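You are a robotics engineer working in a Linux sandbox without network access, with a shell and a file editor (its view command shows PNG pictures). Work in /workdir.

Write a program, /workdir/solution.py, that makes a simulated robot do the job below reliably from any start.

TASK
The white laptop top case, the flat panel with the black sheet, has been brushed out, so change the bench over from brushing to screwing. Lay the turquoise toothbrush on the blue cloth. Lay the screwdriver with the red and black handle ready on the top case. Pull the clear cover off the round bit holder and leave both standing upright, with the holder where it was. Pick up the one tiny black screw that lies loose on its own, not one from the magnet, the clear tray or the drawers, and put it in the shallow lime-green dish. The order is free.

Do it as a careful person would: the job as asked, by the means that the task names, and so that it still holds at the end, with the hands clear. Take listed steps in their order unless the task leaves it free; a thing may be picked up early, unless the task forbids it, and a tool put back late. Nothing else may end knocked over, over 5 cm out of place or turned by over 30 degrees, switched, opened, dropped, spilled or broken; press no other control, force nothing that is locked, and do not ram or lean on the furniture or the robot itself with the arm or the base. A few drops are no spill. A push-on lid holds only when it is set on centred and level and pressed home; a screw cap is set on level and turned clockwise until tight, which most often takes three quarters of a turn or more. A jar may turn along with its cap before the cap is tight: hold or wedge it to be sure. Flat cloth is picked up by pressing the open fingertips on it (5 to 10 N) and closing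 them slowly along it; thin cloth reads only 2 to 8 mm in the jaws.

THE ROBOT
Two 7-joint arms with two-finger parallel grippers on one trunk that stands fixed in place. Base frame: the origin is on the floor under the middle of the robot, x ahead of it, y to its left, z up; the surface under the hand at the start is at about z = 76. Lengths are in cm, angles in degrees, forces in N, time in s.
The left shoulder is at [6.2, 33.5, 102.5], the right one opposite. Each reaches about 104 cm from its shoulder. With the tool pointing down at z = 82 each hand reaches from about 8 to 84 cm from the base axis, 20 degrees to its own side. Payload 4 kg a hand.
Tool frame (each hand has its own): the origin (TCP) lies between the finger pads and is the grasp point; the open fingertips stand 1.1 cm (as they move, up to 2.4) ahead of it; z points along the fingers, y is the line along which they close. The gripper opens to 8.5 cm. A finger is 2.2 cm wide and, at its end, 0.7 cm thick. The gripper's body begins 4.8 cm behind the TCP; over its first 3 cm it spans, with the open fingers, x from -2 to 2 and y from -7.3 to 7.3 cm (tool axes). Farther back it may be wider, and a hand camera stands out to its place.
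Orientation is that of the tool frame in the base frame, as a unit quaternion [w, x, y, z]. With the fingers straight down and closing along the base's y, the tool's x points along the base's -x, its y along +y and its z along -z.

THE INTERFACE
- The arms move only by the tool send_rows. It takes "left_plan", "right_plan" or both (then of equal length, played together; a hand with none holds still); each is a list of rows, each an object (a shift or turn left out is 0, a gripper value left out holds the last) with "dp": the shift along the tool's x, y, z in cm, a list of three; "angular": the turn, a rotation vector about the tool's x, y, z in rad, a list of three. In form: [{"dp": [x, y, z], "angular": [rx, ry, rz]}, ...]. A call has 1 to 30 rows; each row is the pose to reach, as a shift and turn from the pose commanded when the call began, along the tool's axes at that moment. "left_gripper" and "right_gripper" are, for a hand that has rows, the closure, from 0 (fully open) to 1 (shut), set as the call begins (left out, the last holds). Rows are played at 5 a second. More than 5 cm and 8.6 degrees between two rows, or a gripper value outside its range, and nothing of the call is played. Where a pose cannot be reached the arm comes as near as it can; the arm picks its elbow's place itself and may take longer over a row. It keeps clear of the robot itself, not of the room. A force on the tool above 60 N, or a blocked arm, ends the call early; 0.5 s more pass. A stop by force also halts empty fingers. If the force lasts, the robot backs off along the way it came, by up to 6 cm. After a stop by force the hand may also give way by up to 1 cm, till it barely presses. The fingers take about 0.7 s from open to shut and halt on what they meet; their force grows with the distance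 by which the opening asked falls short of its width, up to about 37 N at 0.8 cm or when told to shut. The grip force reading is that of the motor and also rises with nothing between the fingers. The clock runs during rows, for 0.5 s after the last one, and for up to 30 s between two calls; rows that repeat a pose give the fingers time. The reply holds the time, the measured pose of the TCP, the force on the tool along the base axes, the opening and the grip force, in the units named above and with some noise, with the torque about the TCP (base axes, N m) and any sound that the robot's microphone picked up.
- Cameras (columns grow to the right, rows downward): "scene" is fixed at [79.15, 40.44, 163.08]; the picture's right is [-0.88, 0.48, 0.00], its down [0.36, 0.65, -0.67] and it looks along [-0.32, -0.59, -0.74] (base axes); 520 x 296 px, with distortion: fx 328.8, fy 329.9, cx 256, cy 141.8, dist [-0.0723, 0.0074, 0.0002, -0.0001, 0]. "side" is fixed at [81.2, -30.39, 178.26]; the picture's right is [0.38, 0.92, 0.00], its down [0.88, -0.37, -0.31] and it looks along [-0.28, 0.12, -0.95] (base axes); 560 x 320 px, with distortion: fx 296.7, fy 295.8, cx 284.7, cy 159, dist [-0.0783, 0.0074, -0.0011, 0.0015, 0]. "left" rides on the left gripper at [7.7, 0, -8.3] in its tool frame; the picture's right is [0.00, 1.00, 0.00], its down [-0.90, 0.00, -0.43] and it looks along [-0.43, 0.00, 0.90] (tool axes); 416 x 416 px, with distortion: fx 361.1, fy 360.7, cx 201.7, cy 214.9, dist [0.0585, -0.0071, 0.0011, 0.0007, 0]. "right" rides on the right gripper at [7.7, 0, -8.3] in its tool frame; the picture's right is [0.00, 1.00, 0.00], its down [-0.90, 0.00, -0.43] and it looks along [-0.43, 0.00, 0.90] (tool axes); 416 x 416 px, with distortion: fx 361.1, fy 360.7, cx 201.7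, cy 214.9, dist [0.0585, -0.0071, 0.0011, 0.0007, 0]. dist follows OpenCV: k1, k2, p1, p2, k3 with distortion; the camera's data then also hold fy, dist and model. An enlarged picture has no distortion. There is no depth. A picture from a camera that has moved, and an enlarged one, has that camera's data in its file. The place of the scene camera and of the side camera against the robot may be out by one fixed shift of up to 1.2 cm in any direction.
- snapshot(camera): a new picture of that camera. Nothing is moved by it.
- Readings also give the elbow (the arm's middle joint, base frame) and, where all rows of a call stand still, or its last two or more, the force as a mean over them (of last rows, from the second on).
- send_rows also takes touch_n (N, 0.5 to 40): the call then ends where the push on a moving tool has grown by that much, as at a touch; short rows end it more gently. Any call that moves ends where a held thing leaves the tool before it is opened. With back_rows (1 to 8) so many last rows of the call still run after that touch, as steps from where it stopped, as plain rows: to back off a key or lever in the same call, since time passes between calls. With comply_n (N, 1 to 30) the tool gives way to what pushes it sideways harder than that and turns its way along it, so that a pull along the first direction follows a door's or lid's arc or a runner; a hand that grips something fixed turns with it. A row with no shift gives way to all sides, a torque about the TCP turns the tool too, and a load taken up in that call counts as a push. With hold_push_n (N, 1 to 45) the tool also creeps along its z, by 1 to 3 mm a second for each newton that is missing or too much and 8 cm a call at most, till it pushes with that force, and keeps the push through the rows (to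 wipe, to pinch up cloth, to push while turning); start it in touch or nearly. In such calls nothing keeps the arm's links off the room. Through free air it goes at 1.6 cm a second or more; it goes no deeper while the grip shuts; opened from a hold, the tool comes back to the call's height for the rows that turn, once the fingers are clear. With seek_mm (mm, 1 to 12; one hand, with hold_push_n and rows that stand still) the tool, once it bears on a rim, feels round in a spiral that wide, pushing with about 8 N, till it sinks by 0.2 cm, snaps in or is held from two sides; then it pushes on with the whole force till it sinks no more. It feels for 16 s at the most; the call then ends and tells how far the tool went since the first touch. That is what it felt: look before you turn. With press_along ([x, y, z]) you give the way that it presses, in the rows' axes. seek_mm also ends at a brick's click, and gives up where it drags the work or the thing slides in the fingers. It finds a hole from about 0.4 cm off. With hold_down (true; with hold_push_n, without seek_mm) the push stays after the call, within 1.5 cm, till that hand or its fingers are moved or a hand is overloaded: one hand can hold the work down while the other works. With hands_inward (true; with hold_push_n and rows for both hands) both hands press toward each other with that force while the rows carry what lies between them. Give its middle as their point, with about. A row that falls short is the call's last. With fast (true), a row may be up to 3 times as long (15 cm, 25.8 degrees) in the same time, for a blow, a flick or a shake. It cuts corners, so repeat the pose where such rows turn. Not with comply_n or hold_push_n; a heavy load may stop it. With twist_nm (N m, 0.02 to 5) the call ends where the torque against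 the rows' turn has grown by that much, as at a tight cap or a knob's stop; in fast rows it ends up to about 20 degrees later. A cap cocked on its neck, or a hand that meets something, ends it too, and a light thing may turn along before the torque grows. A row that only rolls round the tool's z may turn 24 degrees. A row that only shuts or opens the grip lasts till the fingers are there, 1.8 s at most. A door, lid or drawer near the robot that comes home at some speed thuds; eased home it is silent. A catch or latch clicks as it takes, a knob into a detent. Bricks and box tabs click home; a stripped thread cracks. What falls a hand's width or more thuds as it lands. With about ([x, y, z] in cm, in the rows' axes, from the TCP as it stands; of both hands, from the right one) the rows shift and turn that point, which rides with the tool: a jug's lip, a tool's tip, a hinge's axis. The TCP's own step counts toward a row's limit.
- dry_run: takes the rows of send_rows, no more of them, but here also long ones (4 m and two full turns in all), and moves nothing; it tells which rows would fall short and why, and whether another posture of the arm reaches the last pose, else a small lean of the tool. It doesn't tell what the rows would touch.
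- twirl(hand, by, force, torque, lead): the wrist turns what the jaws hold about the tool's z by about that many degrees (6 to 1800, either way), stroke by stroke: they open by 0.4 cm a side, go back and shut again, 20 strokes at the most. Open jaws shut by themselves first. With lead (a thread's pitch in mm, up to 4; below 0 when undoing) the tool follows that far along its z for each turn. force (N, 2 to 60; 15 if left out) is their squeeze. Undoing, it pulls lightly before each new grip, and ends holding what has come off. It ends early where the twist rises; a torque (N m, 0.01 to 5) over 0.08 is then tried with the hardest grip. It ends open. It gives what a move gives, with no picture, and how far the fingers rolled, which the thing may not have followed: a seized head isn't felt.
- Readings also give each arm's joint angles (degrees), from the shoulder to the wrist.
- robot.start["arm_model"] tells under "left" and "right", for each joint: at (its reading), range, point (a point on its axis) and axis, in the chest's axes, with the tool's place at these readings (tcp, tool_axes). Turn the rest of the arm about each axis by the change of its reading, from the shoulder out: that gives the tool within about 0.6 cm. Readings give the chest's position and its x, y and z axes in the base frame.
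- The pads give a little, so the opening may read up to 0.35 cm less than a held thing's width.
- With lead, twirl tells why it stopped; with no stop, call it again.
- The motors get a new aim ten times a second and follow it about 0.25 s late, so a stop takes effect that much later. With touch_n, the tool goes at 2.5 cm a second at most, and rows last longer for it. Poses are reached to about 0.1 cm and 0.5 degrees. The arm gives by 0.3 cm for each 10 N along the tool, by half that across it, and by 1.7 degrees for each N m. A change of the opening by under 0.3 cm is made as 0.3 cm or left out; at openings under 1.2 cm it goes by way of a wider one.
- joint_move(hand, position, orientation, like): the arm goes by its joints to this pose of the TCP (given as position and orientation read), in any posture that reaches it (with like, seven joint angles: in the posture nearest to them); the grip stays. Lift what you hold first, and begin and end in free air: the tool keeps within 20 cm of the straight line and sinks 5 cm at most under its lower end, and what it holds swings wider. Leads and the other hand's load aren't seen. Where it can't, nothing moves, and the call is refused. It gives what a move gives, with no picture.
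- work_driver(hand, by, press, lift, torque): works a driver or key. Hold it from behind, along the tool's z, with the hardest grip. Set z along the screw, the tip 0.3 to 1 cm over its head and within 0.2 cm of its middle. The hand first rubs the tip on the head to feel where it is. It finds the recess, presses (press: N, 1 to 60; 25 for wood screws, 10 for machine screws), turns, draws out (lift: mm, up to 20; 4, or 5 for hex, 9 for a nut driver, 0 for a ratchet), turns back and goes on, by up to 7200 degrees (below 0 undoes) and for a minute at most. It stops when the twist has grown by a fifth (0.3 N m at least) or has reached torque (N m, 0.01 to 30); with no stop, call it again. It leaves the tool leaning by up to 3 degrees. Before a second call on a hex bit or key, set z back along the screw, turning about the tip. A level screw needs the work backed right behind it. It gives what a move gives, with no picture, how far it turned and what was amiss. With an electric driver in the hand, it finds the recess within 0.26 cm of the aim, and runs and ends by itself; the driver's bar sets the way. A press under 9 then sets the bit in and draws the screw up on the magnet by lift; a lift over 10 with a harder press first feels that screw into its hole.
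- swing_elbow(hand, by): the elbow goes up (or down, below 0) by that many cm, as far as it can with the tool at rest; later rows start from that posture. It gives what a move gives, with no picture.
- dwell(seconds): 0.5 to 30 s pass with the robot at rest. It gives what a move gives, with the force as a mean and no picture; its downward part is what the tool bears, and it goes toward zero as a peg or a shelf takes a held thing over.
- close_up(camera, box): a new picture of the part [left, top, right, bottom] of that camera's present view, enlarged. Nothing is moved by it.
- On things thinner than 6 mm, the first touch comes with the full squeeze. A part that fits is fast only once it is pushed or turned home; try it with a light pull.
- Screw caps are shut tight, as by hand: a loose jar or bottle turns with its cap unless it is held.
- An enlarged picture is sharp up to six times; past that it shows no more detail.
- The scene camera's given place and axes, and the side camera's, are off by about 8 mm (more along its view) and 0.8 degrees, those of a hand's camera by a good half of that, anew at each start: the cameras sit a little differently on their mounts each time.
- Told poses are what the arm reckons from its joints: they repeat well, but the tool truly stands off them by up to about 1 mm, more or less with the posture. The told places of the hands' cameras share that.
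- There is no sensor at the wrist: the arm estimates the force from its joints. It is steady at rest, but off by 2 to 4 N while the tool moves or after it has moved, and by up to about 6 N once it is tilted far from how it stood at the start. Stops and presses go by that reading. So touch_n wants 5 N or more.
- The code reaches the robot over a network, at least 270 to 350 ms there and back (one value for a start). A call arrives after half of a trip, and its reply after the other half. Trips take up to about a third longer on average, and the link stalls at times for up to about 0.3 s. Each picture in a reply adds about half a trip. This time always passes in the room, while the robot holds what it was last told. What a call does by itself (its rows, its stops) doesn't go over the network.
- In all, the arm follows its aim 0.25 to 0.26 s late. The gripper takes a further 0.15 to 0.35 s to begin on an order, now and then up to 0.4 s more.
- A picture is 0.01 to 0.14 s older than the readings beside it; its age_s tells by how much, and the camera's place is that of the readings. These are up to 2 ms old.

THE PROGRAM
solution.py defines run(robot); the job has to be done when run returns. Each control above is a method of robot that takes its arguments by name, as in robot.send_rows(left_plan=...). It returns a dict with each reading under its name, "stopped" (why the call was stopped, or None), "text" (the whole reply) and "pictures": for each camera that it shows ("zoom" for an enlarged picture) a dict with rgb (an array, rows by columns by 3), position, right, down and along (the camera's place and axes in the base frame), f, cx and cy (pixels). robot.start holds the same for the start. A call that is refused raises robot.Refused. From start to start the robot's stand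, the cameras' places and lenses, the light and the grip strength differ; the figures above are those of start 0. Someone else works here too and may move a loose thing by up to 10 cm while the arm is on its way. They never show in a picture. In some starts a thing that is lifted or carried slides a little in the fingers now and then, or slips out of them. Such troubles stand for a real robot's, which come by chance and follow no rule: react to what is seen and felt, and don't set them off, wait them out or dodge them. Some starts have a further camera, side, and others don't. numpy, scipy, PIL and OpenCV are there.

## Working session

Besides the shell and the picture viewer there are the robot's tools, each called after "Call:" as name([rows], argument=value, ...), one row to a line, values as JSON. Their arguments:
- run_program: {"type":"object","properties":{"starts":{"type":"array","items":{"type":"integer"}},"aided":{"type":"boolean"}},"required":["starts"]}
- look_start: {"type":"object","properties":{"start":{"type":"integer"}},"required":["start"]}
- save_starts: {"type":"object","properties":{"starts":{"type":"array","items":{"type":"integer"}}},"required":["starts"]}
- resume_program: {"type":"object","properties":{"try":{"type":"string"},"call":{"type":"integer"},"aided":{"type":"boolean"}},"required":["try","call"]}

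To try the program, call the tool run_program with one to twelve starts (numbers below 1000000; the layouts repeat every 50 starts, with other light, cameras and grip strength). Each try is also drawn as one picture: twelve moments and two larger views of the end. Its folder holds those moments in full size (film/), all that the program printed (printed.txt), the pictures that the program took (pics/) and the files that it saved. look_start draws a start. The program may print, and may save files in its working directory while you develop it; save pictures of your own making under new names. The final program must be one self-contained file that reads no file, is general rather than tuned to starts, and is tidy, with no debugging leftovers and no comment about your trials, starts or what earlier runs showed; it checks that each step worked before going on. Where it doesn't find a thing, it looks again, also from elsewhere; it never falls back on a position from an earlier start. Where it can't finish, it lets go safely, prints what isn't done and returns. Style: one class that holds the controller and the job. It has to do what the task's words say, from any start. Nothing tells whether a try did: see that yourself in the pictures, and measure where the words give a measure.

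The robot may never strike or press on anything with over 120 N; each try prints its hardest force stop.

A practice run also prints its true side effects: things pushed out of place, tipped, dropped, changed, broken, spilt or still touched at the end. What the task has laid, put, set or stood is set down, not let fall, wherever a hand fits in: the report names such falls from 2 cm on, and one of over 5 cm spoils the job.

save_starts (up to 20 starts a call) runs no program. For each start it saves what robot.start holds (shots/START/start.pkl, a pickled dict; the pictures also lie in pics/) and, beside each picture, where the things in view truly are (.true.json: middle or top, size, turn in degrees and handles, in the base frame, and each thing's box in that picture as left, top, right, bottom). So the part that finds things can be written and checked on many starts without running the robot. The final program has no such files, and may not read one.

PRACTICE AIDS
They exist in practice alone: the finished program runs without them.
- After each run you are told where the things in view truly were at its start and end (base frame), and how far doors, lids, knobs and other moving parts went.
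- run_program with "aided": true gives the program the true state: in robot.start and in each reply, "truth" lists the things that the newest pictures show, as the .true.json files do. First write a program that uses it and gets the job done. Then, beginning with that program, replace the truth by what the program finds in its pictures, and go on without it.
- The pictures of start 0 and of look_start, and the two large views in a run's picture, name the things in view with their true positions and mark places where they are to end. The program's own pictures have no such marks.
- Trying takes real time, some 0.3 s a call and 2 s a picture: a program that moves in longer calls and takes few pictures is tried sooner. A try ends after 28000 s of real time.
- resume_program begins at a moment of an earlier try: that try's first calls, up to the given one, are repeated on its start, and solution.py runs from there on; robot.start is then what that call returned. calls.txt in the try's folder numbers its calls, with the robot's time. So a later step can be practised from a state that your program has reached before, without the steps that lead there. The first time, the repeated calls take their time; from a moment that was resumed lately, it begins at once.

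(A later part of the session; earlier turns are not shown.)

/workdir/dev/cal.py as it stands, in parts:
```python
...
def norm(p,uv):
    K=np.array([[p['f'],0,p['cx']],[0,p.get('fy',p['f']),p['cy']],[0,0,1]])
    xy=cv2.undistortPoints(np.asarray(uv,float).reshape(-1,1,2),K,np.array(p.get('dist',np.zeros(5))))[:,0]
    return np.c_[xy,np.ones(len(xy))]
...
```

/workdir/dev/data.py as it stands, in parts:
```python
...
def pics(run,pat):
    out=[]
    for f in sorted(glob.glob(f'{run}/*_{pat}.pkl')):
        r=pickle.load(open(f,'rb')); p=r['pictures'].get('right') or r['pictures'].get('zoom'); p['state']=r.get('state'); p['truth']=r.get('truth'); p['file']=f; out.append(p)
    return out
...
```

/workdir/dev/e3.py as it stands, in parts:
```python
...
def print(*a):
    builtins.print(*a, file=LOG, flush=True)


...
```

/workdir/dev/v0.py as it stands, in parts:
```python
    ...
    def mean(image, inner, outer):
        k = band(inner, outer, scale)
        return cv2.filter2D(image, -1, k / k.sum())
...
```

View /tmp/m.png

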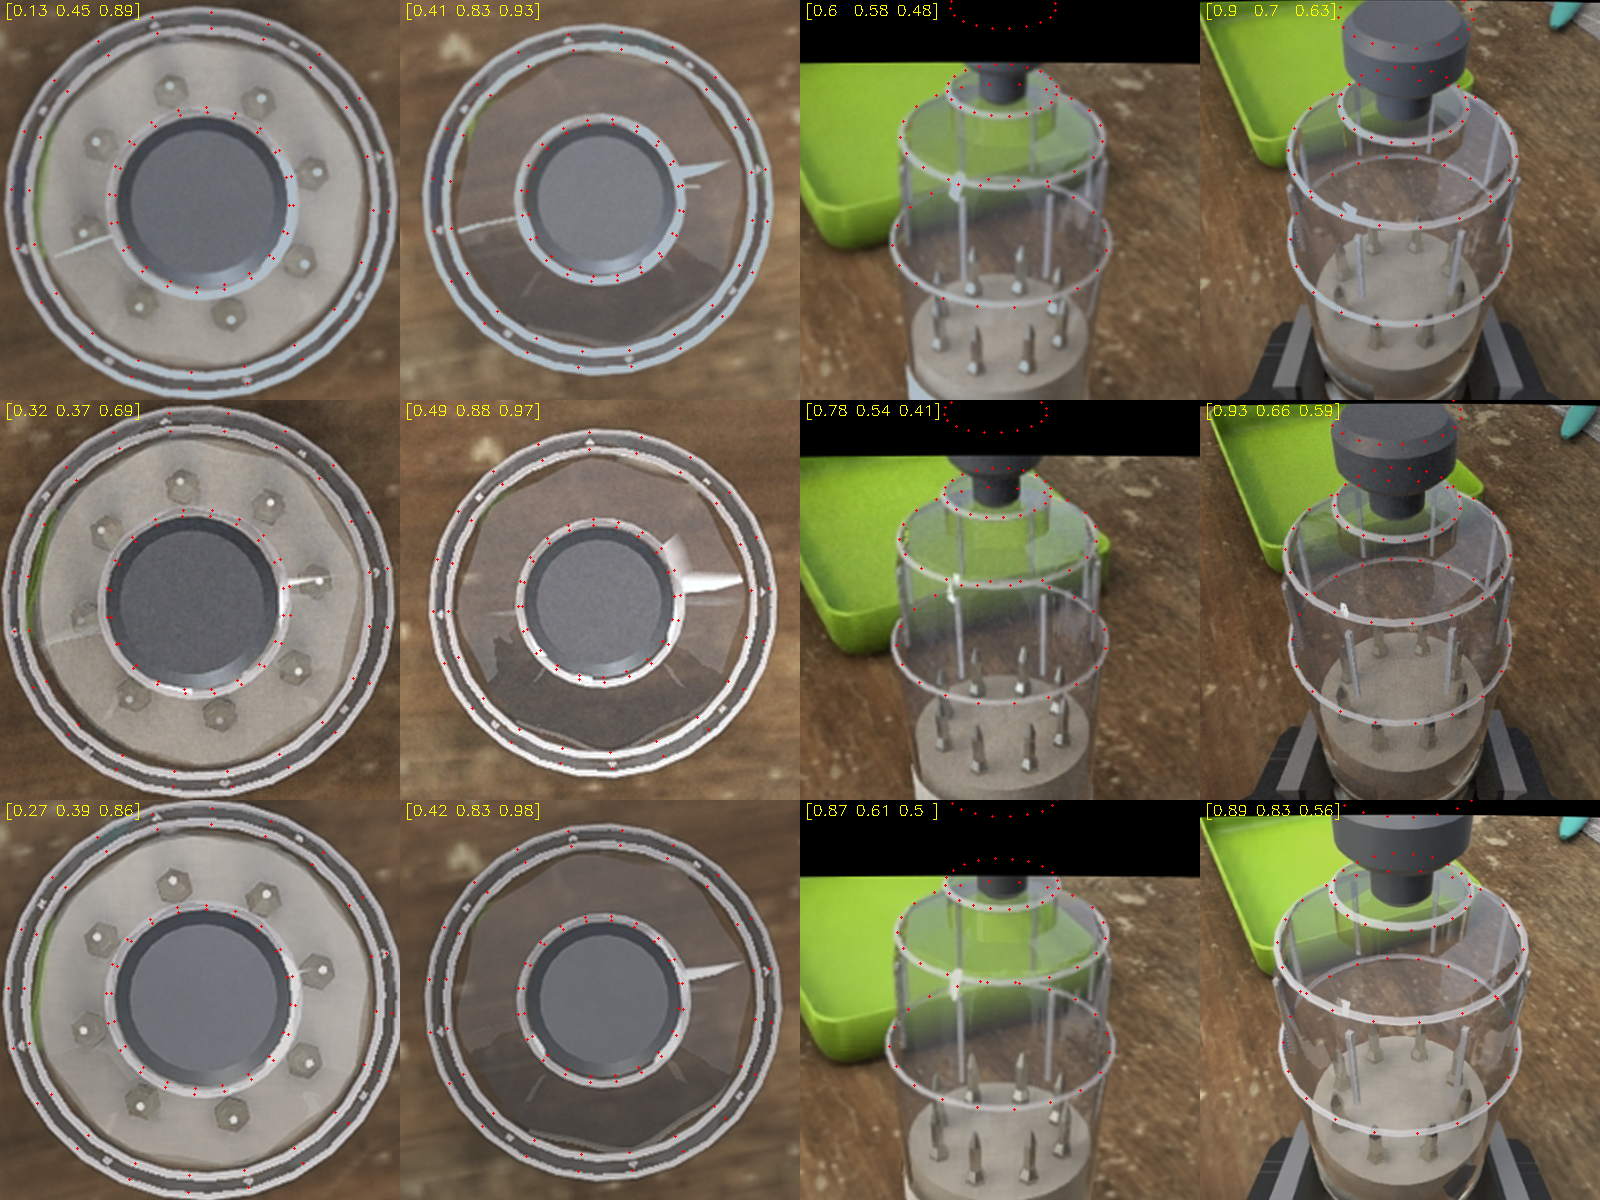

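Create /workdir/dev/main.py:
```python
"""Changes the bench over from brushing to screwing.

The right hand's camera finds every thing from above. The right hand moves the screw, the screwdriver
and the toothbrush, and holds the bit holder down while the left hand pulls its cover off.
Lengths are in cm and angles in degrees. A hand's attitude is (heading, lean, roll): at (0, 0, 0) the
fingers point down with the camera ahead of them, and a lean swings them up toward the heading.
"""
import cv2
import numpy as np
from scipy.optimize import least_squares
from scipy.spatial.transform import Rotation

UP = np.array([0.0, 0.0, 1.0])
ROUNDS = 3
ATTEMPTS = 4

# The robot.
NOMINAL_TABLE = 76.0
UPPER_ARM, FOREARM, HAND = 42.1, 31.4, 31.0
WIDE = 8.5
HALF_FINGER = 1.1
CAMERA_PLACE = np.array([7.7, 0.0, -8.3])
CAMERA_AIM = np.array([-0.432, 0.0, 0.902])
REST_BEARING = {'left': 20, 'right': 0}

# Places on the table to look at, as (bearing, distance) from the right shoulder.
SURVEY = ((-15, 54), (8, 72), (38, 62))
FURTHER_VIEWS = ((15, 50), (-12, 72), (28, 78), (50, 52), (-38, 55))
LOOK_HEIGHT = 42.0
CARRY_HEIGHT = 3.2

# Hue and its spread, range of saturation, range of brightness (white is 1).
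COLOURS = {
    'blue': (220, 20, 0.45, 1.0, 0.12, 9.0),
    'lime': (78, 24, 0.40, 1.0, 0.20, 9.0),
    'turquoise': (172, 22, 0.25, 1.0, 0.25, 9.0),
    'red': (354, 14, 0.50, 1.0, 0.28, 9.0),
    'wood': (32, 18, 0.22, 0.75, 0.15, 9.0),
    'pale': (0, 180, 0.0, 0.27, 0.40, 9.0),
    'grey': (0, 180, 0.0, 0.27, 0.34, 9.0),
    'black': (0, 180, 0.0, 1.0, 0.0, 0.33),
}

# Things that lie flat: height over the table, angle of symmetry, and coloured patches as
# (colour, start and end along the thing's heading, half width). Later patches cover earlier ones.
SHAPES = {
    'cloth': (0.4, 90, [('blue', -8.3, 8.3, 8.3)]),
    'dish': (1.6, 180, [('lime', -5.5, 5.5, 7.5)]),
    'top case': (0.8, 360, [('pale', -9.3, 9.3, 14.3), ('black', -1.8, 6.9, 12.5), ('grey', -0.7, 2.6, 6.6)]),
    'toothbrush': (1.1, 360, [('turquoise', -8.2, 6.0, 0.3), ('turquoise', -7.6, 2.2, 0.55),
                              ('turquoise', -6.5, -2.0, 0.75)]),
    'screwdriver': (1.0, 360, [('black', -7.8, -6.2, 0.5), ('red', -6.2, -4.7, 0.8), ('black', -2.0, 0.1, 0.6),
                               ('red', 0.1, 1.9, 0.7), ('black', 1.9, 3.0, 0.4)]),
}

# Round things that stand: circles as (height, bright radius, darker radii, full contrast).
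COVER_CIRCLES = ((4.2, 2.13, (2.01, 2.25), 0.1), (6.3, 1.74, (1.62, 1.86), 0.1), (7.0, 0.9, (0.78, 1.02), 0.1))
HOLDER_CIRCLES = ((4.7, 1.6, (2.6,), 0.3),)
COVER_SEAT = 2.8
COVER_GRIP_HEIGHT = 3.5
COVER_LIFT = 4.2
COVER_WIDTH = 4.3
HOLDER_WIDTH = 4.5

# What is carried: half length, grip point behind the middle, opening, widths when held, leans to try.
LOADS = {
    'screw': (0.3, 0.0, 2.0, (0.1, 0.8), (0, 5, 10, 15, 20, 27, 35)),
    'screwdriver': (7.8, 1.5, 3.6, (0.9, 2.0), (20, 25, 30, 35, 40, 45, 50, 10, 0)),
    'toothbrush': (8.2, 2.2, 3.6, (0.6, 2.0), (20, 25, 30, 35, 40, 45, 50, 10, 0)),
}

# Where loads are laid: floor over the table, offset across the thing, angle against its sides.
BEDS = {'dish': (0.3, 0.0, 0), 'top case': (0.7, 7.0, 25), 'cloth': (0.4, 0.0, 45)}


def unit(heading):
    return np.array([np.cos(np.radians(heading)), np.sin(np.radians(heading)), 0.0])


def gap(a, b):
    """The level distance between two points."""
    return np.hypot(a[0] - b[0], a[1] - b[1])


def nearest_turn(angle, period, toward):
    """The angle, plus whole periods, that is nearest to another."""
    return toward + (angle - toward + period / 2) % period - period / 2


def tool_axes(attitude):
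    heading, lean, roll = attitude
    return Rotation.from_euler('ZXY', [heading, roll, 180 - lean], degrees=True).as_matrix()


def finger_reach(opening):
    """How far the fingertips stand ahead of the TCP."""
    return 2.4 + 5.715 * (np.sqrt(1 - (opening / 11.43 - 0.103) ** 2) - 0.995)


def pinch_place(point, attitude, width):
    """The TCP's place at which the fingers' lowest edge is level with a point that the pads take."""
    inset = min(HALF_FINGER, 0.15 / np.tan(np.radians(max(attitude[1], 1))))
    return point - inset * unit(attitude[0]) - tool_axes(attitude) @ [-HALF_FINGER, 0, finger_reach(width)]


def grid(radius, scale):
    """Level offsets round a point, scale of them to a cm."""
    steps = np.arange(-int(radius * scale), int(radius * scale) + 1) / scale
    return np.stack(np.meshgrid(steps, steps, [0.0], indexing='ij'), -1)[:, :, 0]


def band(inner, outer, scale):
    distance = np.linalg.norm(grid(outer, scale), axis=2)
    return ((distance >= inner) & (distance <= outer)).astype(np.uint8)


def mean_over(image, kernel):
    return cv2.filter2D(image.astype(np.float32), -1, kernel / kernel.sum())


def blur(image, sigma):
    return cv2.GaussianBlur(image.astype(np.float32), (0, 0), sigma)


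def peaks(score, floor, spacing):
    tops = (score > floor) & (score == cv2.dilate(score, np.ones((spacing, spacing))))
    return list(zip(*np.nonzero(tops)))


def project(view, points):
    local = (points - view['eye']) @ view['axes']
    return local[..., :2] / np.maximum(local[..., 2:], 0.1) * view['focal'] + view['middle']


def chart(view, centre, radius, scale):
    """Redraws a view on the level plane through centre: its points, their colours, and which are seen."""
    points = centre + grid(radius, scale)
    pixels = project(view, points).clip(-9, 9999).astype(np.float32)
    seen = cv2.remap(view['clear'], pixels, None, cv2.INTER_NEAREST) > 0
    return points, cv2.remap(view['rgb'], pixels, None, cv2.INTER_LINEAR), seen


def coloured(rgb, colour):
    hue, spread, dull, vivid, dark, bright = COLOURS[colour]
    h, s, v = cv2.split(cv2.cvtColor(rgb, cv2.COLOR_RGB2HSV))
    return (abs(nearest_turn(h, 360, hue) - hue) <= spread) & (s >= dull) & (s <= vivid) & (v >= dark) & (v <= bright)


def stencils(patches, heading, offsets):
    """Draws a shape's patches: a mask for each colour."""
    along, across = offsets @ unit(heading), offsets @ unit(heading + 90)
    masks = {patch[0]: np.zeros(along.shape, np.float32) for patch in patches}
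    for colour, start, end, half in patches:
        inside = (along >= start) & (along <= end) & (abs(across) <= half)
        for name, mask in masks.items():
            mask[inside] = name == colour
    return masks


def lens(picture):
    matrix = [[picture['f'], 0, picture['cx']], [0, picture.get('fy', picture['f']), picture['cy']], [0, 0, 1]]
    return np.array(matrix, float), np.array(picture.get('dist', np.zeros(5)), float)


def camera_pose(picture, mount):
    """A camera's place and axes, corrected by a shift and a turn on its mount."""
    axes = np.stack([picture['right'], picture['down'], picture['along']], 1)
    return picture['position'] + axes @ mount[:3], axes @ Rotation.from_rotvec(mount[3:], degrees=True).as_matrix()


class BenchChangeover:
    """The controller and the job. A step that cannot go on raises RuntimeError."""

    def __init__(self, robot):
        self.robot = robot
        self.state = dict(robot.start)
        chest = np.array(self.state['chest position'], float)
        self.shoulder = {hand: chest + self.state['arm_model'][hand]['point'][1] for hand in REST_BEARING}
        self.asked = {hand: WIDE for hand in REST_BEARING}
        self.table = NOMINAL_TABLE
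        self.mount = np.zeros(6)
        self.gains = np.ones(3) / 200
        self.overviews = []
        self.places = {}

    # ---- The arms ----

    def pose(self, hand):
        w, x, y, z = self.state[hand + '_orientation']
        return np.array(self.state[hand + '_position'], float), Rotation.from_quat([x, y, z, w]).as_matrix()

    def attitude(self, hand):
        heading, roll, pitch = Rotation.from_matrix(self.pose(hand)[1]).as_euler('ZXY', degrees=True)
        return heading, nearest_turn(180 - pitch, 360, 0), roll

    def width(self, hand):
        return self.state[hand + '_grip_width']

    def bearing(self, hand, point):
        x, y, _ = point - self.shoulder[hand]
        return np.degrees(np.arctan2(y, x))

    def above(self, point, height=0.0):
        """The point at that height over the table."""
        return np.array([point[0], point[1], self.table + height])

    def outward(self, hand, bearing, distance, height=0.0):
        return self.above(self.shoulder[hand] + distance * unit(bearing), height)

    def reaches(self, hand, position, attitude):
        """Whether the arm takes this pose with its elbow up and its joints off their limits."""
        fingers = tool_axes(attitude)[:, 2]
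        wrist = position - HAND * fingers
        arm = wrist - self.shoulder[hand]
        span = np.linalg.norm(arm)
        if not 30 < span < UPPER_ARM + FOREARM - 2:
            return False
        rise = np.arcsin(arm[2] / span) + np.arccos((UPPER_ARM**2 + span**2 - FOREARM**2) / (2 * UPPER_ARM * span))
        elbow = UPPER_ARM * (np.cos(rise) * unit(self.bearing(hand, wrist)) + np.sin(rise) * UP)
        return np.degrees(rise) < 82 and (arm - elbow) @ fingers > FOREARM * np.cos(np.radians(112))

    def move(self, hand, position, attitude=None, step=3.5, **options):
        """Swings the hand round its shoulder to a pose. Returns why it was stopped, or None."""
        attitude = self.attitude(hand) if attitude is None else attitude
        shoulder = self.shoulder[hand]
        goal = np.array([self.bearing(hand, position), gap(position, shoulder), position[2] - self.table, *attitude])
        for _ in range(4):
            here, axes = self.pose(hand)
            start = np.array([self.bearing(hand, here), gap(here, shoulder), here[2] - self.table, *self.attitude(hand)])
            change = goal - start
            length = np.linalg.norm([np.radians(change[0]) * max(start[1], goal[1]), *change[1:3]])
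            count = int(max(length / step, abs(change[3:]).sum() / 7.5)) + 1
            rows = [{'dp': ((self.outward(hand, *row[:3]) - here) @ axes).tolist(),
                     'angular': Rotation.from_matrix(axes.T @ tool_axes(row[3:])).as_rotvec().tolist()}
                    for row in np.linspace(start, goal, count + 1)[1:31]]
            self.state.update(self.robot.send_rows(**{hand + '_plan': rows}, **options))
            miss = np.linalg.norm(self.pose(hand)[0] - position)
            if self.state['stopped'] or (count == len(rows) and (miss < 0.25 or 'touch_n' in options)):
                return self.state['stopped']
        return 'it fell short' if miss > 1 else None

    def travel(self, hand, position, attitude=None, step=3.5):
        """A move through free air, which has to arrive."""
        stopped = self.move(hand, position, attitude, step)
        if stopped:
            raise RuntimeError(f'the {hand} hand did not arrive: {stopped}')

    def lift(self, hand, height, step=1.0):
        return self.move(hand, self.pose(hand)[0] + height * UP, step=step)

    def touch_down(self, hand, contact):
        """Lowers the hand till it, or what it holds, bears on something at about that place."""
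        if self.pose(hand)[0][2] > contact[2] + 2:
            self.move(hand, contact + 1.6 * UP, step=0.5, touch_n=6)
        for _ in range(3):
            before = self.pose(hand)[0][2]
            stopped = self.move(hand, contact - UP, step=0.1, touch_n=5)
            height = self.pose(hand)[0][2]
            if not stopped or height < contact[2] + 0.3 or before - height < 0.2:
                return

    def grip(self, hand, opening):
        self.asked[hand] = opening
        still = [{'dp': [0, 0, 0]}] * 4
        self.state.update(self.robot.send_rows(**{hand + '_plan': still, hand + '_gripper': 1 - opening / WIDE}))

    def rest(self, hand):
        """Brings an empty hand to its resting pose, with the elbow up and the wrist unwound."""
        bearing = REST_BEARING[hand]
        position, attitude = self.outward(hand, bearing, 46, 31), (bearing, 0, 0)
        x, y, z, w = Rotation.from_matrix(tool_axes(attitude)).as_quat()
        try:
            self.state.update(self.robot.joint_move(hand=hand, position=position.tolist(), orientation=[w, x, y, z],
                                                    like=[-bearing, 22, 0, 77, 0, 81, 0]))
        except self.robot.Refused:
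            self.move(hand, position, attitude)

    def clear_away(self, hand):
        """Takes an empty hand up from the table and opens it. A hand that lies flat backs out first."""
        position, (heading, lean, _) = self.pose(hand)[0], self.attitude(hand)
        if position[2] < self.table + 20:
            if lean > 57 and position[2] < self.table + 12:
                position = position - 7 * unit(heading) + 2 * UP
                self.travel(hand, position, step=1.5)
            self.move(hand, self.above(position, 15), step=2.5)
            self.travel(hand, *self.viewpoint(hand, position))
        if self.asked[hand] < WIDE:
            self.grip(hand, WIDE)

    # ---- The camera ----

    def viewpoint(self, hand, point, height=LOOK_HEIGHT):
        """A pose from which the hand's camera looks at a place, as nearly straight down as it can."""
        bearing = self.bearing(hand, point)
        point = self.outward(hand, bearing, np.clip(gap(point, self.shoulder[hand]), 36, 90))
        for lean in (25, 20, 30, 15, 35, 10, 40, 5, 45):
            axes = tool_axes((bearing, lean, 0))
            aim = axes @ CAMERA_AIM
            position = point + aim * height / aim[2] - axes @ CAMERA_PLACE
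            if self.reaches(hand, position, (bearing, lean, 0)):
                return position, (bearing, lean, 0)
        raise RuntimeError('there is no pose to look from')

    def snapshot(self):
        """A picture of the right hand's camera, once the hand has come to rest."""
        self.state.update(self.robot.dwell(seconds=0.5))
        return self.robot.snapshot(camera='right')['pictures']['right']

    def develop(self, picture):
        """Makes a view of a picture: undistorted, colour-balanced, and with the fingers masked."""
        matrix, distortion = lens(picture)
        rgb = np.minimum(picture['rgb'] * self.gains, 255 * self.gains.min())
        layers = cv2.undistort(np.dstack([rgb, np.ones(rgb.shape[:2])]).astype(np.float32), matrix, distortion)
        eye, axes = camera_pose(picture, self.mount)
        view = {'eye': eye, 'axes': axes, 'focal': matrix.diagonal()[:2], 'middle': matrix[:2, 2],
                'rgb': layers[..., :3].copy(), 'clear': (layers[..., 3] > 0.99).astype(np.uint8)}
        position, tool = self.pose('right')
        finger = np.array([[1.4, -0.25, 0.1], [1.4, 1.1, 0.1], [1.5, -0.25, -4], [2.1, 4.5, -5.5], [2.1, 0, -6]])
        finger += [0, self.width('right') / 2, finger_reach(self.width('right'))]
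        for side in (-1, 1):
            corners = position + np.vstack([finger * [1, side, 1], finger * [-1, side, 1]]) @ tool.T
            cv2.fillConvexPoly(view['clear'], cv2.convexHull(project(view, corners).astype(np.int32)), 0)
        return view

    def look(self):
        return self.develop(self.snapshot())

    def look_at(self, point):
        self.clear_away('right')
        joints = self.state['right_joint angles']
        if joints[1] < 0 or abs(joints[2]) > 35:
            self.rest('right')
        self.travel('right', *self.viewpoint('right', point))
        return self.look()

    def enlarge(self, view, point, radius):
        """An enlarged part of the present view."""
        size = len(view['rgb'])
        half = np.clip(view['focal'][0] * radius / np.linalg.norm(point - view['eye']), size / 12, size / 2)
        u, v = np.clip(project(view, point), half, size - half)
        box = [int(u - half), int(v - half), int(u + half), int(v + half)]
        return self.develop(self.robot.close_up(camera='right', box=box)['pictures']['zoom'])

    def calibrate(self, pictures):
        """Finds how the camera sits on its mount, and the table's height, from marks that pictures share."""
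        def landing(picture, rays, guess):
            eye, axes = camera_pose(picture, guess[:6])
            rays = rays @ axes.T
            return eye[:2] + rays[:, :2] * (NOMINAL_TABLE + guess[6] - eye[2]) / rays[:, 2:]

        def misfit(guess):
            apart = [(landing(*first, guess) - landing(*second, guess)).ravel() for first, second in pairs]
            return np.concatenate(apart + [0.05 * guess])

        guess, marks, pairs = np.zeros(7), [], []
        sift = cv2.SIFT_create(1500, contrastThreshold=0.012)
        for picture in pictures:
            keys, looks = sift.detectAndCompute(cv2.cvtColor(picture['rgb'], cv2.COLOR_RGB2GRAY), None)
            if len(keys) < 10:
                continue
            pixels = np.array([[key.pt] for key in keys]) - 0.25
            rays = np.c_[cv2.undistortPoints(pixels, *lens(picture))[:, 0], np.ones(len(keys))]
            for other, other_rays, other_looks in marks:
                matches = cv2.BFMatcher().knnMatch(looks, other_looks, k=2)
                matches = [best for best, second in matches if best.distance < 0.8 * second.distance]
                ours, theirs = rays[[m.queryIdx for m in matches]], other_rays[[m.trainIdx for m in matches]]
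                near = np.linalg.norm(landing(picture, ours, guess) - landing(other, theirs, guess), axis=1) < 3
                if near.sum() > 5:
                    pairs.append(((picture, ours[near]), (other, theirs[near])))
            marks.append((picture, rays, looks))
        for tolerance in (0.5, 0.15, 0.05):
            guess = least_squares(misfit, guess, loss='cauchy', f_scale=tolerance).x
        self.mount, self.table = guess[:6], NOMINAL_TABLE + guess[6]

    def balance(self, pictures):
        """Sets the colour gains so that the palest things on the bench are white."""
        pixels = np.concatenate([picture['rgb'].reshape(-1, 3) for picture in pictures]).astype(float)
        unclipped = pixels[pixels.max(1) < 250]
        white = unclipped[unclipped.min(1) >= np.percentile(unclipped.min(1), 94)].mean(0)
        self.gains = white.min() / white / np.percentile(pixels.min(1), 97)

    def survey(self):
        """Looks the bench over and calibrates the camera on those pictures."""
        turned = [(self.outward('right', 8, 50, 31), (8 + turn, 0, 0)) for turn in (80, -80)]
        over = [self.viewpoint('right', self.outward('right', *place), 50) for place in SURVEY]
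        pictures = [self.robot.start['pictures']['right']]
        for pose in turned + over:
            self.move('right', *pose)
            pictures.append(self.snapshot())
        self.calibrate(pictures)
        self.balance(pictures[-len(over):])
        self.overviews = [self.develop(picture) for picture in pictures[-len(over):]]

    # ---- Finding things ----

    def fit_shape(self, view, name, near, radius, headings=None):
        """Fits a flat thing's patches. Returns its middle, heading, the fit and the share that is in view."""
        height, symmetry, patches = SHAPES[name]
        size = max(np.hypot(max(-start, end), half) for _, start, end, half in patches)
        middle = self.above(near, height)
        headings = np.arange(0, symmetry, 6) if headings is None else headings
        for scale in (32 / size, 96 / size):
            points, rgb, seen = chart(view, middle, radius + size, scale)
            offsets = grid(size, scale)
            votes = {patch[0]: (2 * coloured(rgb, patch[0]) - 1) * seen for patch in patches}
            soft = {colour: blur(vote, 1.2) for colour, vote in votes.items()}
            trials = []
            for heading in headings:
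                masks = stencils(patches, heading, offsets)
                score = sum(cv2.matchTemplate(soft[c], mask / mask.sum(), cv2.TM_CCORR) for c, mask in masks.items())
                trials.append((score.max(), np.unravel_index(score.argmax(), score.shape), heading, masks))
            _, (i, j), heading, masks = max(trials, key=lambda trial: trial[0])
            n = len(offsets)
            middle, radius, headings = points[i + n // 2, j + n // 2], min(radius, size / 10), heading + np.arange(-4, 5)
        cast = [votes[colour][i:i + n, j:j + n][mask > 0] for colour, mask in masks.items()]
        fit = min((vote > 0).sum() / max((vote != 0).sum(), 1) for vote in cast)
        return middle, heading, fit, min((vote != 0).mean() for vote in cast)

    def fit_circles(self, view, circles, near, radius, foot=0.0):
        """Fits a standing round thing, sector by sector. Returns its place on the table and the fit."""
        scale, margin, score = 18, 3, 0
        for height, bright, darker, contrast in circles:
            points, rgb, _ = chart(view, self.above(near, foot + height), radius + margin, scale)
            light = np.log(rgb[..., 1] + rgb[..., 2] + 0.1)
            window, middle = (len(light) - 2 * margin * scale,) * 2, (len(light) - 1) / 2
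            for sector in np.arange(0, 360, 6).reshape(12, -1):
                line, *sides = [np.mean([cv2.getRectSubPix(light, window, tuple(middle + unit(a)[1::-1] * r * scale))
                                         for a in sector], axis=0) for r in (bright, *darker)]
                score = score + np.clip((line - np.max(sides, axis=0)) / contrast, 0, 1) / 12 / len(circles)
        i, j = np.unravel_index((score + blur(score, 3)).argmax(), score.shape)
        return self.above(points[i + margin * scale, j + margin * scale]), score[i, j]

    def dark_specks(self, view, near, radius, scale):
        """Dark specks that lie alone on the mat, the wood or the dish, as (contrast, place, length)."""
        points, rgb, seen = chart(view, self.above(near, 0.45), radius, scale)
        value = np.where(seen, rgb.max(2), 1)
        around = band(0.6, 1.5, scale)
        core, ground = blur(value, 0.1 * scale), cv2.erode(blur(value, 0.15 * scale), around)
        smooth = blur(rgb, 0.15 * scale)
        bare = ~seen | coloured(smooth, 'grey') | coloured(smooth, 'wood') | coloured(smooth, 'lime')
        alone = (mean_over(bare, around) > 0.8) & (mean_over(seen, band(0, 0.45, scale)) > 0.99)
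        contrast = (1 - core / (ground + 0.01)) * alone
        specks, n = [], int(0.8 * scale)
        for i, j in peaks(contrast[n:-n, n:-n], 0.2, scale + 1):
            patch, at = np.s_[i:i + 2 * n + 1, j:j + 2 * n + 1], (i + n, j + n)
            dark = blur(value[patch], 0.05 * scale) < (core[at] + ground[at]) / 2
            labels = cv2.connectedComponents(dark.astype(np.uint8))[1]
            speck = points[patch][labels == labels[n, n]]
            length = 2 * cv2.minEnclosingCircle(speck[:, :2].astype(np.float32))[1]
            specks.append((contrast[at], speck.mean(0), length))
        return specks

    def pale_discs(self, view):
        """Pale patches of the bit holder's size amid bare wood, as (score, place)."""
        scale = 5
        points, rgb, seen = chart(view, self.above(view['eye'], 3), 36, scale)
        pallor = 2 * np.log(rgb[..., 2] + 0.03) - np.log(rgb[..., 0] + 0.03)
        wood, around = coloured(rgb, 'wood') & seen, band(3, 6, scale)
        share = mean_over(wood, around)
        ground = mean_over(pallor * wood, around) / np.maximum(share, 0.01)
        core = cv2.erode(blur(np.where(seen & ~coloured(rgb, 'blue'), pallor, -3), 0.3 * scale), band(0, 1.4, scale))
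        score = np.clip(core - ground, 0, 1.2) * share**2
        return [(score[at], points[at]) for at in peaks(score, 0.12, 6 * scale + 1)]

    def candidates(self, name, views):
        """The likeliest places of a thing in some views, the best first."""
        rated = []
        for view in views:
            if name in SHAPES:
                middle, _, fit, share = self.fit_shape(view, name, view['eye'], 32)
                rated += [(fit * share, middle)] * bool(fit > 0.6 and share > 0.15)
            elif name == 'screw':
                rated += [(contrast - 2 * max(length - 0.55, 0), place)
                          for contrast, place, length in self.dark_specks(view, view['eye'], 32, 12) if length < 0.8]
            else:
                rated += self.pale_discs(view)
        return [place for _, place in sorted(rated, key=lambda entry: -entry[0])[:3]]

    def confirm(self, name, view, near):
        """Makes sure of a thing at about this place in the present view. Returns (place, heading) or None."""
        if name in SHAPES:
            middle, heading, fit, share = self.fit_shape(view, name, near, 3)
            return (middle, heading) if fit > 0.6 and share > 0.15 else None
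        if name == 'screw':
            for contrast, place, length in self.dark_specks(self.enlarge(view, near, 3), near, 2.5, 30):
                if contrast > 0.3 and 0.33 < length < 0.68:
                    return place, None
            return None
        place, fit = self.fit_circles(view, HOLDER_CIRCLES, near, 2.5)
        return (place, None) if fit > 0.6 else None

    def sight(self, name, point):
        view = self.look_at(point)
        return next(filter(None, (self.confirm(name, view, near) for near in self.candidates(name, [view]))), None)

    def locate(self, name):
        """Finds a thing afresh: first where it was last seen, then from all round. Ends looking down on it."""
        likely = [self.places[name][0]] if name in self.places else self.candidates(name, self.overviews)
        for point in likely + [self.outward('right', *place) for place in SURVEY + FURTHER_VIEWS]:
            found = self.sight(name, point)
            if found and gap(found[0], point) > 4:
                found = self.sight(name, found[0])
            if found:
                self.places[name] = found
                return found[0]
        raise RuntimeError(f'the {name} was not found')

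    # ---- The screw, the screwdriver and the toothbrush ----

    def holds(self, name):
        least, most = LOADS[name][3]
        return least < self.width('right') < most

    def lies_on(self, name, bed):
        """Whether both ends of a thing are within the outline of its bed."""
        (middle, heading), (centre, turn) = self.places[name], self.places[bed]
        _, _, half_length, half_width = SHAPES[bed][2][0]
        ends = middle - centre + np.outer([-1, 1], LOADS[name][0] * unit(heading or 0))
        return (abs(ends @ unit(turn)) < half_length).all() and (abs(ends @ unit(turn + 90)) < half_width).all()

    def taking_pose(self, name, back, lean, roll):
        middle, heading = self.places[name]
        bearing = self.bearing('right', middle)
        heading = bearing if heading is None else heading
        attitude = (nearest_turn(heading, 180, bearing), lean, roll)
        return pinch_place(self.above(middle - back * unit(heading)), attitude, 1), attitude

    def laying_pose(self, bed, back, lean):
        (centre, turn), (floor, across, angle) = self.places[bed], BEDS[bed]
        middle = self.above(centre + across * unit(turn + 90), floor)
        attitude = (nearest_turn(turn + angle, 90, self.bearing('right', middle)), lean, 0)
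        return pinch_place(middle - back * unit(attitude[0]), attitude, 1), attitude

    def choose_tilt(self, name, bed, back):
        """A lean and roll with which the hand can both take a thing and lay it level on its bed."""
        for roll in (0, 10, -10, 20, -20):
            for lean in LOADS[name][4]:
                poses = self.taking_pose(name, back, lean, roll), self.laying_pose(bed, 0, lean)
                if all(self.reaches('right', position + CARRY_HEIGHT * UP, attitude) for position, attitude in poses):
                    return lean, roll
        raise RuntimeError(f'the {name} or the {bed} is out of reach')

    def take(self, name, back, lean, roll):
        """Checks from close by that a thing is still there, and picks it up. Returns whether it is held."""
        opening = LOADS[name][2]
        self.grip('right', opening)
        contact, attitude = self.taking_pose(name, back, lean, roll)
        self.travel('right', contact + 4.5 * UP, attitude)
        found = self.confirm(name, self.look(), self.places[name][0])
        if not found or gap(found[0], self.places[name][0]) > 1.5:
            return False
        self.places[name] = found
        contact, attitude = self.taking_pose(name, back, lean, roll)
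        self.travel('right', contact + 3 * UP, attitude, step=1)
        self.settle(name, contact)
        self.grip('right', 0)
        if not self.holds(name):
            self.grip('right', opening)
            return False
        self.lift('right', CARRY_HEIGHT)
        return self.holds(name)

    def settle(self, name, contact):
        """Feels for the surface. The fingertips stay on it for the screw, and ease off it for a tool."""
        self.touch_down('right', contact)
        if name != 'screw':
            self.lift('right', 0.25)

    def set_down(self, name, contact):
        self.settle(name, contact)
        self.grip('right', self.width('right') + 1.5)

    def carry(self, name, contact, attitude):
        """Takes a held thing low over the bench to a place. Returns whether it got there."""
        stopped = self.move('right', contact + CARRY_HEIGHT * UP, attitude, step=2)
        self.places[name] = (self.pose('right')[0], None)
        if stopped and self.holds(name):
            raise RuntimeError(f'the {name} could not be carried: {stopped}')
        return self.holds(name)

    def bed_in_place(self, bed):
        """Whether a bed, seen past the loaded hand, still is where it was found."""
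        view, (centre, turn) = self.look(), self.places[bed]
        stays = self.fit_shape(view, bed, centre, 0.6, [turn])[2]
        place, _, moved, _ = self.fit_shape(view, bed, centre, 6, [turn])
        return stays > 0.6 and (gap(place, centre) < 2 or moved < stays + 0.05)

    def transfer(self, name, bed, back):
        lean, roll = self.choose_tilt(name, bed, back)
        if not self.take(name, back, lean, roll):
            return
        origin = self.taking_pose(name, back, lean, roll)
        back *= np.sign(unit(origin[1][0]) @ unit(self.places[name][1] or 0))
        contact, attitude = self.laying_pose(bed, back, lean)
        if not self.carry(name, contact, attitude):
            return
        if self.bed_in_place(bed):
            self.set_down(name, contact)
        elif self.carry(name, *origin):
            self.set_down(name, origin[0])

    def deliver(self, name, bed):
        """Sees to it that a thing lies on its bed. Returns whether it already did."""
        for attempt in range(ATTEMPTS + 1):
            self.locate(bed)
            self.locate(name)
            if self.lies_on(name, bed):
                return attempt == 0
            if attempt < ATTEMPTS:
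                self.transfer(name, bed, LOADS[name][1] * (1, 1, 1.7, 0.4)[attempt])
        raise RuntimeError(f'the {name} does not lie on the {bed}')

    # ---- The bit holder and its cover ----

    def cover_fit(self, view, near, foot):
        """Fits the cover, standing at that height over the table, in an enlarged part of the present view."""
        return self.fit_circles(self.enlarge(view, self.above(near, foot + 5), 6), COVER_CIRCLES, near, 3, foot)

    def free_spot(self, view, holder, heading):
        """A place on bare wood beside the holder, on the left hand's side of it."""
        scale, radius = 3, 20
        _, rgb, seen = chart(view, holder, radius, scale)
        wood = cv2.medianBlur((coloured(blur(rgb, 1), 'wood') & seen).astype(np.uint8), 7)
        room = cv2.distanceTransform(wood, cv2.DIST_L2, 5) / scale
        for needed in (5, 3.5):
            for distance in (8.7, 11, 14):
                for turn in (30, 15, 45, 0, -20, -40, -60, -80):
                    offset = -distance * unit(heading + turn)
                    if room[tuple(np.round((offset[:2] + radius) * scale).astype(int))] > needed:
                        return holder + offset
        raise RuntimeError('there is no free place for the cover')

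    def hold_holder(self, holder, pull_heading):
        """Grips the holder's foot, under the cover, with the right hand. Returns whether it is held."""
        for turn in (125, 140, 110, 155, 170):
            attitude = (pull_heading + turn, 63, 0)
            contact = pinch_place(holder + 0.4 * unit(attitude[0]), attitude, HOLDER_WIDTH)
            outside = contact - 7 * unit(attitude[0])
            if self.reaches('right', contact, attitude) and self.reaches('right', outside + 16 * UP, attitude):
                break
        else:
            raise RuntimeError('the bit holder is out of reach')
        self.travel('right', outside + 16 * UP, attitude)
        self.travel('right', outside + 4 * UP, attitude)
        place, fit = self.fit_circles(self.look(), COVER_CIRCLES, holder, 2, COVER_SEAT)
        if fit < 0.3 or gap(place, holder) > 0.7:
            return False
        if self.move('right', contact + 0.8 * UP, attitude, step=0.5, touch_n=8):
            return False
        self.grip('right', HOLDER_WIDTH + 1.2)
        self.touch_down('right', contact)
        self.lift('right', 0.3)
        self.grip('right', HOLDER_WIDTH + 0.4)
        self.grip('right', 0)
        return abs(self.width('right') - HOLDER_WIDTH) < 0.4

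    def move_cover(self, holder, heading, spot):
        """Pulls the cover straight up with the left hand and stands it on the table."""
        attitude = (heading, 65, 0)
        offset = COVER_GRIP_HEIGHT * UP - 0.6 * tool_axes(attitude)[:, 2]
        seated = holder + COVER_SEAT * UP + offset
        self.travel('left', seated - 9 * unit(heading) + 10 * UP, attitude)
        self.travel('left', seated - 6 * unit(heading), attitude)
        if self.move('left', seated, attitude, step=0.5, touch_n=8):
            return
        self.grip('left', COVER_WIDTH + 0.4)
        self.grip('left', COVER_WIDTH - 0.7)
        for position, step in ((seated + UP, 0.1), (seated + COVER_LIFT * UP, 0.5)):
            stopped = self.move('left', position, attitude, step)
            if stopped or abs(self.width('right') - HOLDER_WIDTH) > 0.4:
                self.let_go('left', seated)
                return
        self.places['cover'] = (spot, None)
        if not self.move('left', spot + offset + (COVER_SEAT + COVER_LIFT) * UP, attitude, step=1.5):
            self.let_go('left', spot + offset)

    def uncover(self):
        """Sees to it that holder and cover stand apart. Returns whether they already did."""
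        for attempt in range(ATTEMPTS + 1):
            holder = self.locate('bit holder')
            view = self.look()
            place, fit = self.cover_fit(view, holder, COVER_SEAT)
            if fit < 0.4:
                spot = self.places.get('cover', (holder,))[0]
                if self.cover_fit(self.look_at(spot), spot, 0)[1] < 0.4:
                    raise RuntimeError('the cover was not seen standing')
                return attempt == 0
            if attempt < ATTEMPTS:
                heading = self.bearing('left', place)
                spot = self.free_spot(view, place, heading)
                if self.hold_holder(place, heading):
                    self.move_cover(place, heading, spot)
                self.free_hands()
        raise RuntimeError('the cover is still on the holder')

    # ---- The job ----

    def let_go(self, hand, contact):
        """Sets down whatever a hand grips, over that place, and opens it."""
        if self.width(hand) > self.asked[hand] + 0.15:
            self.touch_down(hand, contact)
        self.grip(hand, min(self.width(hand) + 3, WIDE))

    def free_hands(self):
        for hand in ('left', 'right'):
            position = self.pose(hand)[0]
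            if position[2] < self.table + 20:
                self.let_go(hand, self.above(position, 2.5)) if hand == 'left' or position[2] > self.table + 4 else self.grip(hand, WIDE)
                self.clear_away(hand)
                self.rest(hand)

    def run(self):
        steps = {
            'put the screw in the dish': lambda: self.deliver('screw', 'dish'),
            'lay the screwdriver on the top case': lambda: self.deliver('screwdriver', 'top case'),
            'lay the toothbrush on the cloth': lambda: self.deliver('toothbrush', 'cloth'),
            'stand the cover beside the bit holder': self.uncover,
        }
        self.rest('left')
        self.rest('right')
        self.survey()
        for _ in range(ROUNDS):
            troubles, settled = {}, True
            for title, step in steps.items():
                try:
                    settled &= step()
                except (RuntimeError, self.robot.Refused) as trouble:
                    troubles[title] = trouble
                    self.free_hands()
            if settled and not troubles:
                break
        for title, trouble in troubles.items():
            print(f'Not done: {title} ({trouble}).')
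        if not troubles:
            print('The bench is changed over.')


def run(robot):
    BenchChangeover(robot).run()
```

```text
New file created successfully at /workdir/dev/main.py
```

```bash
cd /workdir/dev && python3 - <<'EOF'
s=open('main.py').read()
def rep(a,b,n=1):
    global s
    assert s.count(a)>=1,a
    s=s.replace(a,b)
rep('''# What is carried: half length, grip point behind the middle, opening, widths when held, leans to try.
LOADS = {
    'screw': (0.3, 0.0, 2.0, (0.1, 0.8), (0, 5, 10, 15, 20, 27, 35)),
    'screwdriver': (7.8, 1.5, 3.6, (0.9, 2.0), (20, 25, 30, 35, 40, 45, 50, 10, 0)),
    'toothbrush': (8.2, 2.2, 3.6, (0.6, 2.0), (20, 25, 30, 35, 40, 45, 50, 10, 0)),
}
''','''# What is carried: its half length, the grip point behind its middle, the opening to take it with,
# the widths it may read when held, and how far the fingertips ease off the surface round it.
TOOL_LEANS = (20, 25, 30, 35, 40, 45, 50, 10, 0)
LOADS = {
    'screw': dict(half=0.3, back=0.0, opening=2.0, widths=(0.1, 0.8), ease=0.0, leans=(0, 5, 10, 15, 20, 27, 35)),
    'screwdriver': dict(half=7.8, back=1.5, opening=3.6, widths=(0.9, 2.0), ease=0.3, leans=TOOL_LEANS),
    'toothbrush': dict(half=8.2, back=2.2, opening=3.6, widths=(0.6, 2.0), ease=0.3, leans=TOOL_LEANS),
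}
''')
for i,k in enumerate(('half','back','opening','widths','leans')): rep(f'LOADS[name][{i}]',f"LOADS[name]['{k}']")
rep('''    def touch_down(self, hand, contact):
        """Lowers the hand till it, or what it holds, bears on something at about that place."""''','''    def touch_down(self, hand, contact, ease=0.0):
        """Lowers the hand till it, or what it holds, bears on something at about that place; then eases off."""''')
rep('''before - height < 0.2:
                return
''','''before - height < 0.2:
                break
        if ease:
            self.lift(hand, ease)
''')
rep('''    def rest(self, hand):''','''    def let_go(self, hand, contact, ease=0.0):
        """Sets down whatever the hand grips, and opens it a little."""
        if self.width(hand) > self.asked[hand] + 0.1:
            self.touch_down(hand, contact, ease)
        self.grip(hand, min(self.width(hand) + 1.5, WIDE))

    def rest(self, hand):''')
rep('''                position = position - 7 * unit(heading) + 2 * UP
''','''                position = position - 7 * unit(heading) + 2 * UP
                self.grip(hand, WIDE)
''')
a=s.index('    def settle(self'); b=s.index('    def carry(self'); s=s[:a]+s[b:]
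rep("self.settle(name, contact)","self.touch_down('right', contact, LOADS[name]['ease'])")
rep("self.set_down(name, contact)","self.let_go('right', contact, LOADS[name]['ease'])")
rep("self.set_down(name, origin[0])","self.let_go('right', origin[0], LOADS[name]['ease'])")
rep('''        self.touch_down('right', contact)
        self.lift('right', 0.3)
''','''        self.touch_down('right', contact, 0.3)
''')
a=s.index('    def let_go(self, hand, contact):'); b=s.index('    def run(self)')
s=s[:a]+'''    def free_hands(self):
        """Lets go of everything where it is, and brings both hands clear of the bench."""
        for hand in ('left', 'right'):
            position = self.pose(hand)[0]
            if position[2] < self.table + 20:
                self.let_go(hand, self.above(position, 2.5))
                self.clear_away(hand)
                self.rest(hand)

'''+s[b:]
open('main.py','w').write(s)
EOF
cat > wrap.py <<'EOF'


import pickle, time, functools, traceback
np.set_printoptions(precision=2, suppress=True, linewidth=250)
LOG = open('log.txt', 'w')


def show(x):
    if isinstance(x, dict): return 'view' if 'eye' in x else str(x)
    if isinstance(x, (list, tuple)): return '(' + ' '.join(show(y) for y in x) + ')' if x is not COVER_CIRCLES and x is not HOLDER_CIRCLES else 'C%d' % len(x)
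    if isinstance(x, (float, np.floating)): return '%.2f' % x
    if isinstance(x, str): return x[:90]
    return str(x)


class Tap:
    def __init__(self, robot):
        self.r = robot; self.start = robot.start; self.Refused = robot.Refused; self.n = 0

    def __getattr__(self, k):
        def f(**a):
            self.n += 1
            r = getattr(self.r, k)(**a)
            if r.get('heard'): print('   HEARD', r['heard'], file=LOG)
            return r
        return f


def logged(name):
    f = getattr(BenchChangeover, name)
    def g(self, *a, **k):
        try:
            r = f(self, *a, **k)
        except Exception as e:
            print('RAISE', name, repr(e), file=LOG, flush=True); raise
        extra = ''
        if name in ('move', 'grip', 'rest'):
            h = a[0]; s = self.state
            extra = f"at {self.pose(h)[0]} F {s[h + '_ft_force']} w {self.width(h)} j {np.round(s[h + '_joint angles']).astype(int)} t {s['clock']}"
        if name == 'develop':
            pickle.dump(dict(picture=a[0], mount=self.mount, table=self.table, gains=self.gains, state={k: v for k, v in self.state.items() if k != 'pictures'}), open(f'v{self.robot.n:03d}_{a[0]["position"][1]:.0f}.pkl', 'wb'))
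            return r
        if name in ('calibrate', 'balance'): a = (); extra = show((self.mount, self.table, self.gains * 200))
        print(f'#{self.robot.n}', name, show(a), k or '', '->', show(r), extra, file=LOG, flush=True)
        return r
    setattr(BenchChangeover, name, g)


for _n in list(vars(BenchChangeover)):
    if _n[0] != '_' and _n not in 'pose attitude width bearing above outward reaches travel lift viewpoint snapshot look look_at enlarge clear_away holds taking_pose laying_pose run'.split():
        logged(_n)


def run(robot):
    BenchChangeover(Tap(robot)).run()
EOF
cat > off.py <<'EOF'
import pickle,glob,types,numpy as np,cv2,data
from main import *
import main
np.set_printoptions(precision=2,suppress=True,linewidth=200)
START=pickle.load(open('/workdir/shots/1/start.pkl','rb'))
def job(): return BenchChangeover(types.SimpleNamespace(start=START))
def old(run):
    J=job(); x=data.cal(run); J.mount=x[:6]; J.table=x[6]; J.balance(data.pics(run,'survey'))
    def V(*names):
        out=[]
        for n in names:
            for p in data.pics(run,n):
                J.state.update(p['state']); v=J.develop(p); v['truth']={t['name']:t for t in p['truth']}; out.append(v)
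        return out
    return J,V
def load(f):
    d=pickle.load(open(f,'rb')); J=job(); J.mount,J.table,J.gains=d['mount'],d['table'],d['gains']; J.state.update(d['state']); return J,J.develop(d['picture'])
EOF
cat > /tmp/t3.py <<'EOF'
import sys,time; sys.path.insert(0,'/workdir/dev')
from off import *
res={}
for run in data.RUNS:
    H=data.holder(run); J,V=old(run)
    for n in ('holder','holderz','holderside','holder2','holder2z','cover2z','screwz'):
        for v in V(n):
            T=np.array(v['truth']['clear bit cover']['centre']) if 'cover' in n else H+[22,7,0] if n=='screwz' else H
            for foot in (0,2.8,None):
                t=time.time()
                p,s=J.fit_circles(v,COVER_CIRCLES,T,3,foot) if foot is not None else J.fit_circles(v,HOLDER_CIRCLES,T,2.5)
                res.setdefault((n,str(foot)),[]).append([gap(p,T),s])
    for n in ('screwz','sz','dish2z'):
        v=V(n)[0]; T=H+([4,18,0] if 'dish' in n else [22,7,0])
        for c,p,l in J.dark_specks(v,T,2.5,30): res.setdefault((n,'speck'),[]).append([gap(p,T),c,l])
    print(run[-8:],[[ (c-H)[:2].round().astype(int).tolist() for c in J.candidates(n,V('survey'))] for n in ('screw','bit holder','top case')])
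for k,v in res.items(): print(k,len(v),np.min(v,0),np.max(v,0))
EOF
time python3 /tmp/t3.py
```

```text
_start11 [[[31, 32], [22, 7], [22, 7]], [[-1, 0], [22, 6], [23, 45]], [[37, 28]]]
_start13 [[[22, 7], [22, 7], [36, 8]], [[-1, 0], [27, 69], [23, 46]], [[37, 28]]]
_start16 [[[22, 7], [31, 32], [22, 7]], [[-1, 0], [21, 6], [22, 46]], [[37, 28]]]
_start18 [[[22, 7], [31, 31], [22, 7]], [[28, 69], [23, 45], [22, 4]], [[37, 28], [36, 28]]]
9_start2 [[[31, 32], [31, 32], [45, 41]], [[0, 0], [22, 6], [23, 46]], [[37, 28]]]
_start20 [[[31, 60], [31, 32], [31, 7]], [[-1, 0], [39, 52], [21, 6]], [[37, 28]]]
_start23 [[[22, 7], [22, 7], [45, 41]], [[-1, 1], [27, 69], [39, 52]], [[37, 28]]]
9_start9 [[[31, 32], [31, 32], [35, 8]], [[28, 69], [24, 44], [23, 46]], [[37, 28]]]
7_start1 [[[22, 7], [22, 7], [31, 32]], [[0, 0], [22, 6], [24, 46]], [[37, 29], [37, 28], [-25, 34]]]
8_start7 [[[22, 7], [22, 7], [31, 32]], [[0, 0], [22, 5], [24, 46]], [[37, 29], [37, 28]]]
8_start4 [[[22, 7], [31, 32], [37, 64]], [[0, 0], [22, 46], [23, 45]], [[37, 28]]]
('holder', '0') 11 [0.06 0.19] [0.35 0.35]
('holder', '2.8') 11 [0.06 0.49] [0.23 0.98]
('holder', 'None') 11 [0. 1.] [0.28 1.  ]
('holderz', '0') 11 [0.06 0.29] [0.35 0.38]
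('holderz', '2.8') 11 [0.06 0.87] [0.25 0.98]
('holderz', 'None') 11 [0.06 1.  ] [0.28 1.  ]
('holderside', '0') 11 [0.58 0.16] [1.85 0.24]
('holderside', '2.8') 11 [0.   0.27] [0.5  0.64]
('holderside', 'None') 11 [0.08 0.87] [0.72 0.98]
('holder2', '0') 11 [0.11 0.1 ] [3.73 0.27]
('holder2', '2.8') 11 [0.06 0.11] [3.3 0.8]
('holder2', 'None') 11 [0.06 1.  ] [0.25 1.  ]
('holder2z', '0') 11 [0.28 0.15] [3.78 0.29]
('holder2z', '2.8') 11 [0.08 0.14] [3.53 0.93]
('holder2z', 'None') 11 [0.06 1.  ] [0.25 1.  ]
('cover2z', '0') 11 [0.06 0.31] [0.28 1.  ]
('cover2z', '2.8') 11 [0.06 0.26] [0.2  0.87]
('cover2z', 'None') 11 [0.06 0.66] [2.71 1.  ]
('screwz', '0') 22 [0.12 0.23] [4.13 0.37]
('screwz', '2.8') 22 [0.06 0.17] [3.61 0.4 ]
('screwz', 'None') 22 [0.06 0.64] [2.51 1.  ]
('screwz', 'speck') 11 [0.02 0.59 0.49] [0.29 0.67 0.54]
('sz', 'speck') 11 [0.04 0.57 0.58] [0.24 0.63 0.8 ]
('dish2z', 'speck') 11 [0.05 0.7  0.49] [0.33 0.74 0.51]
real	0m22.329s
user	0m21.907s
sys	0m1.421s
```

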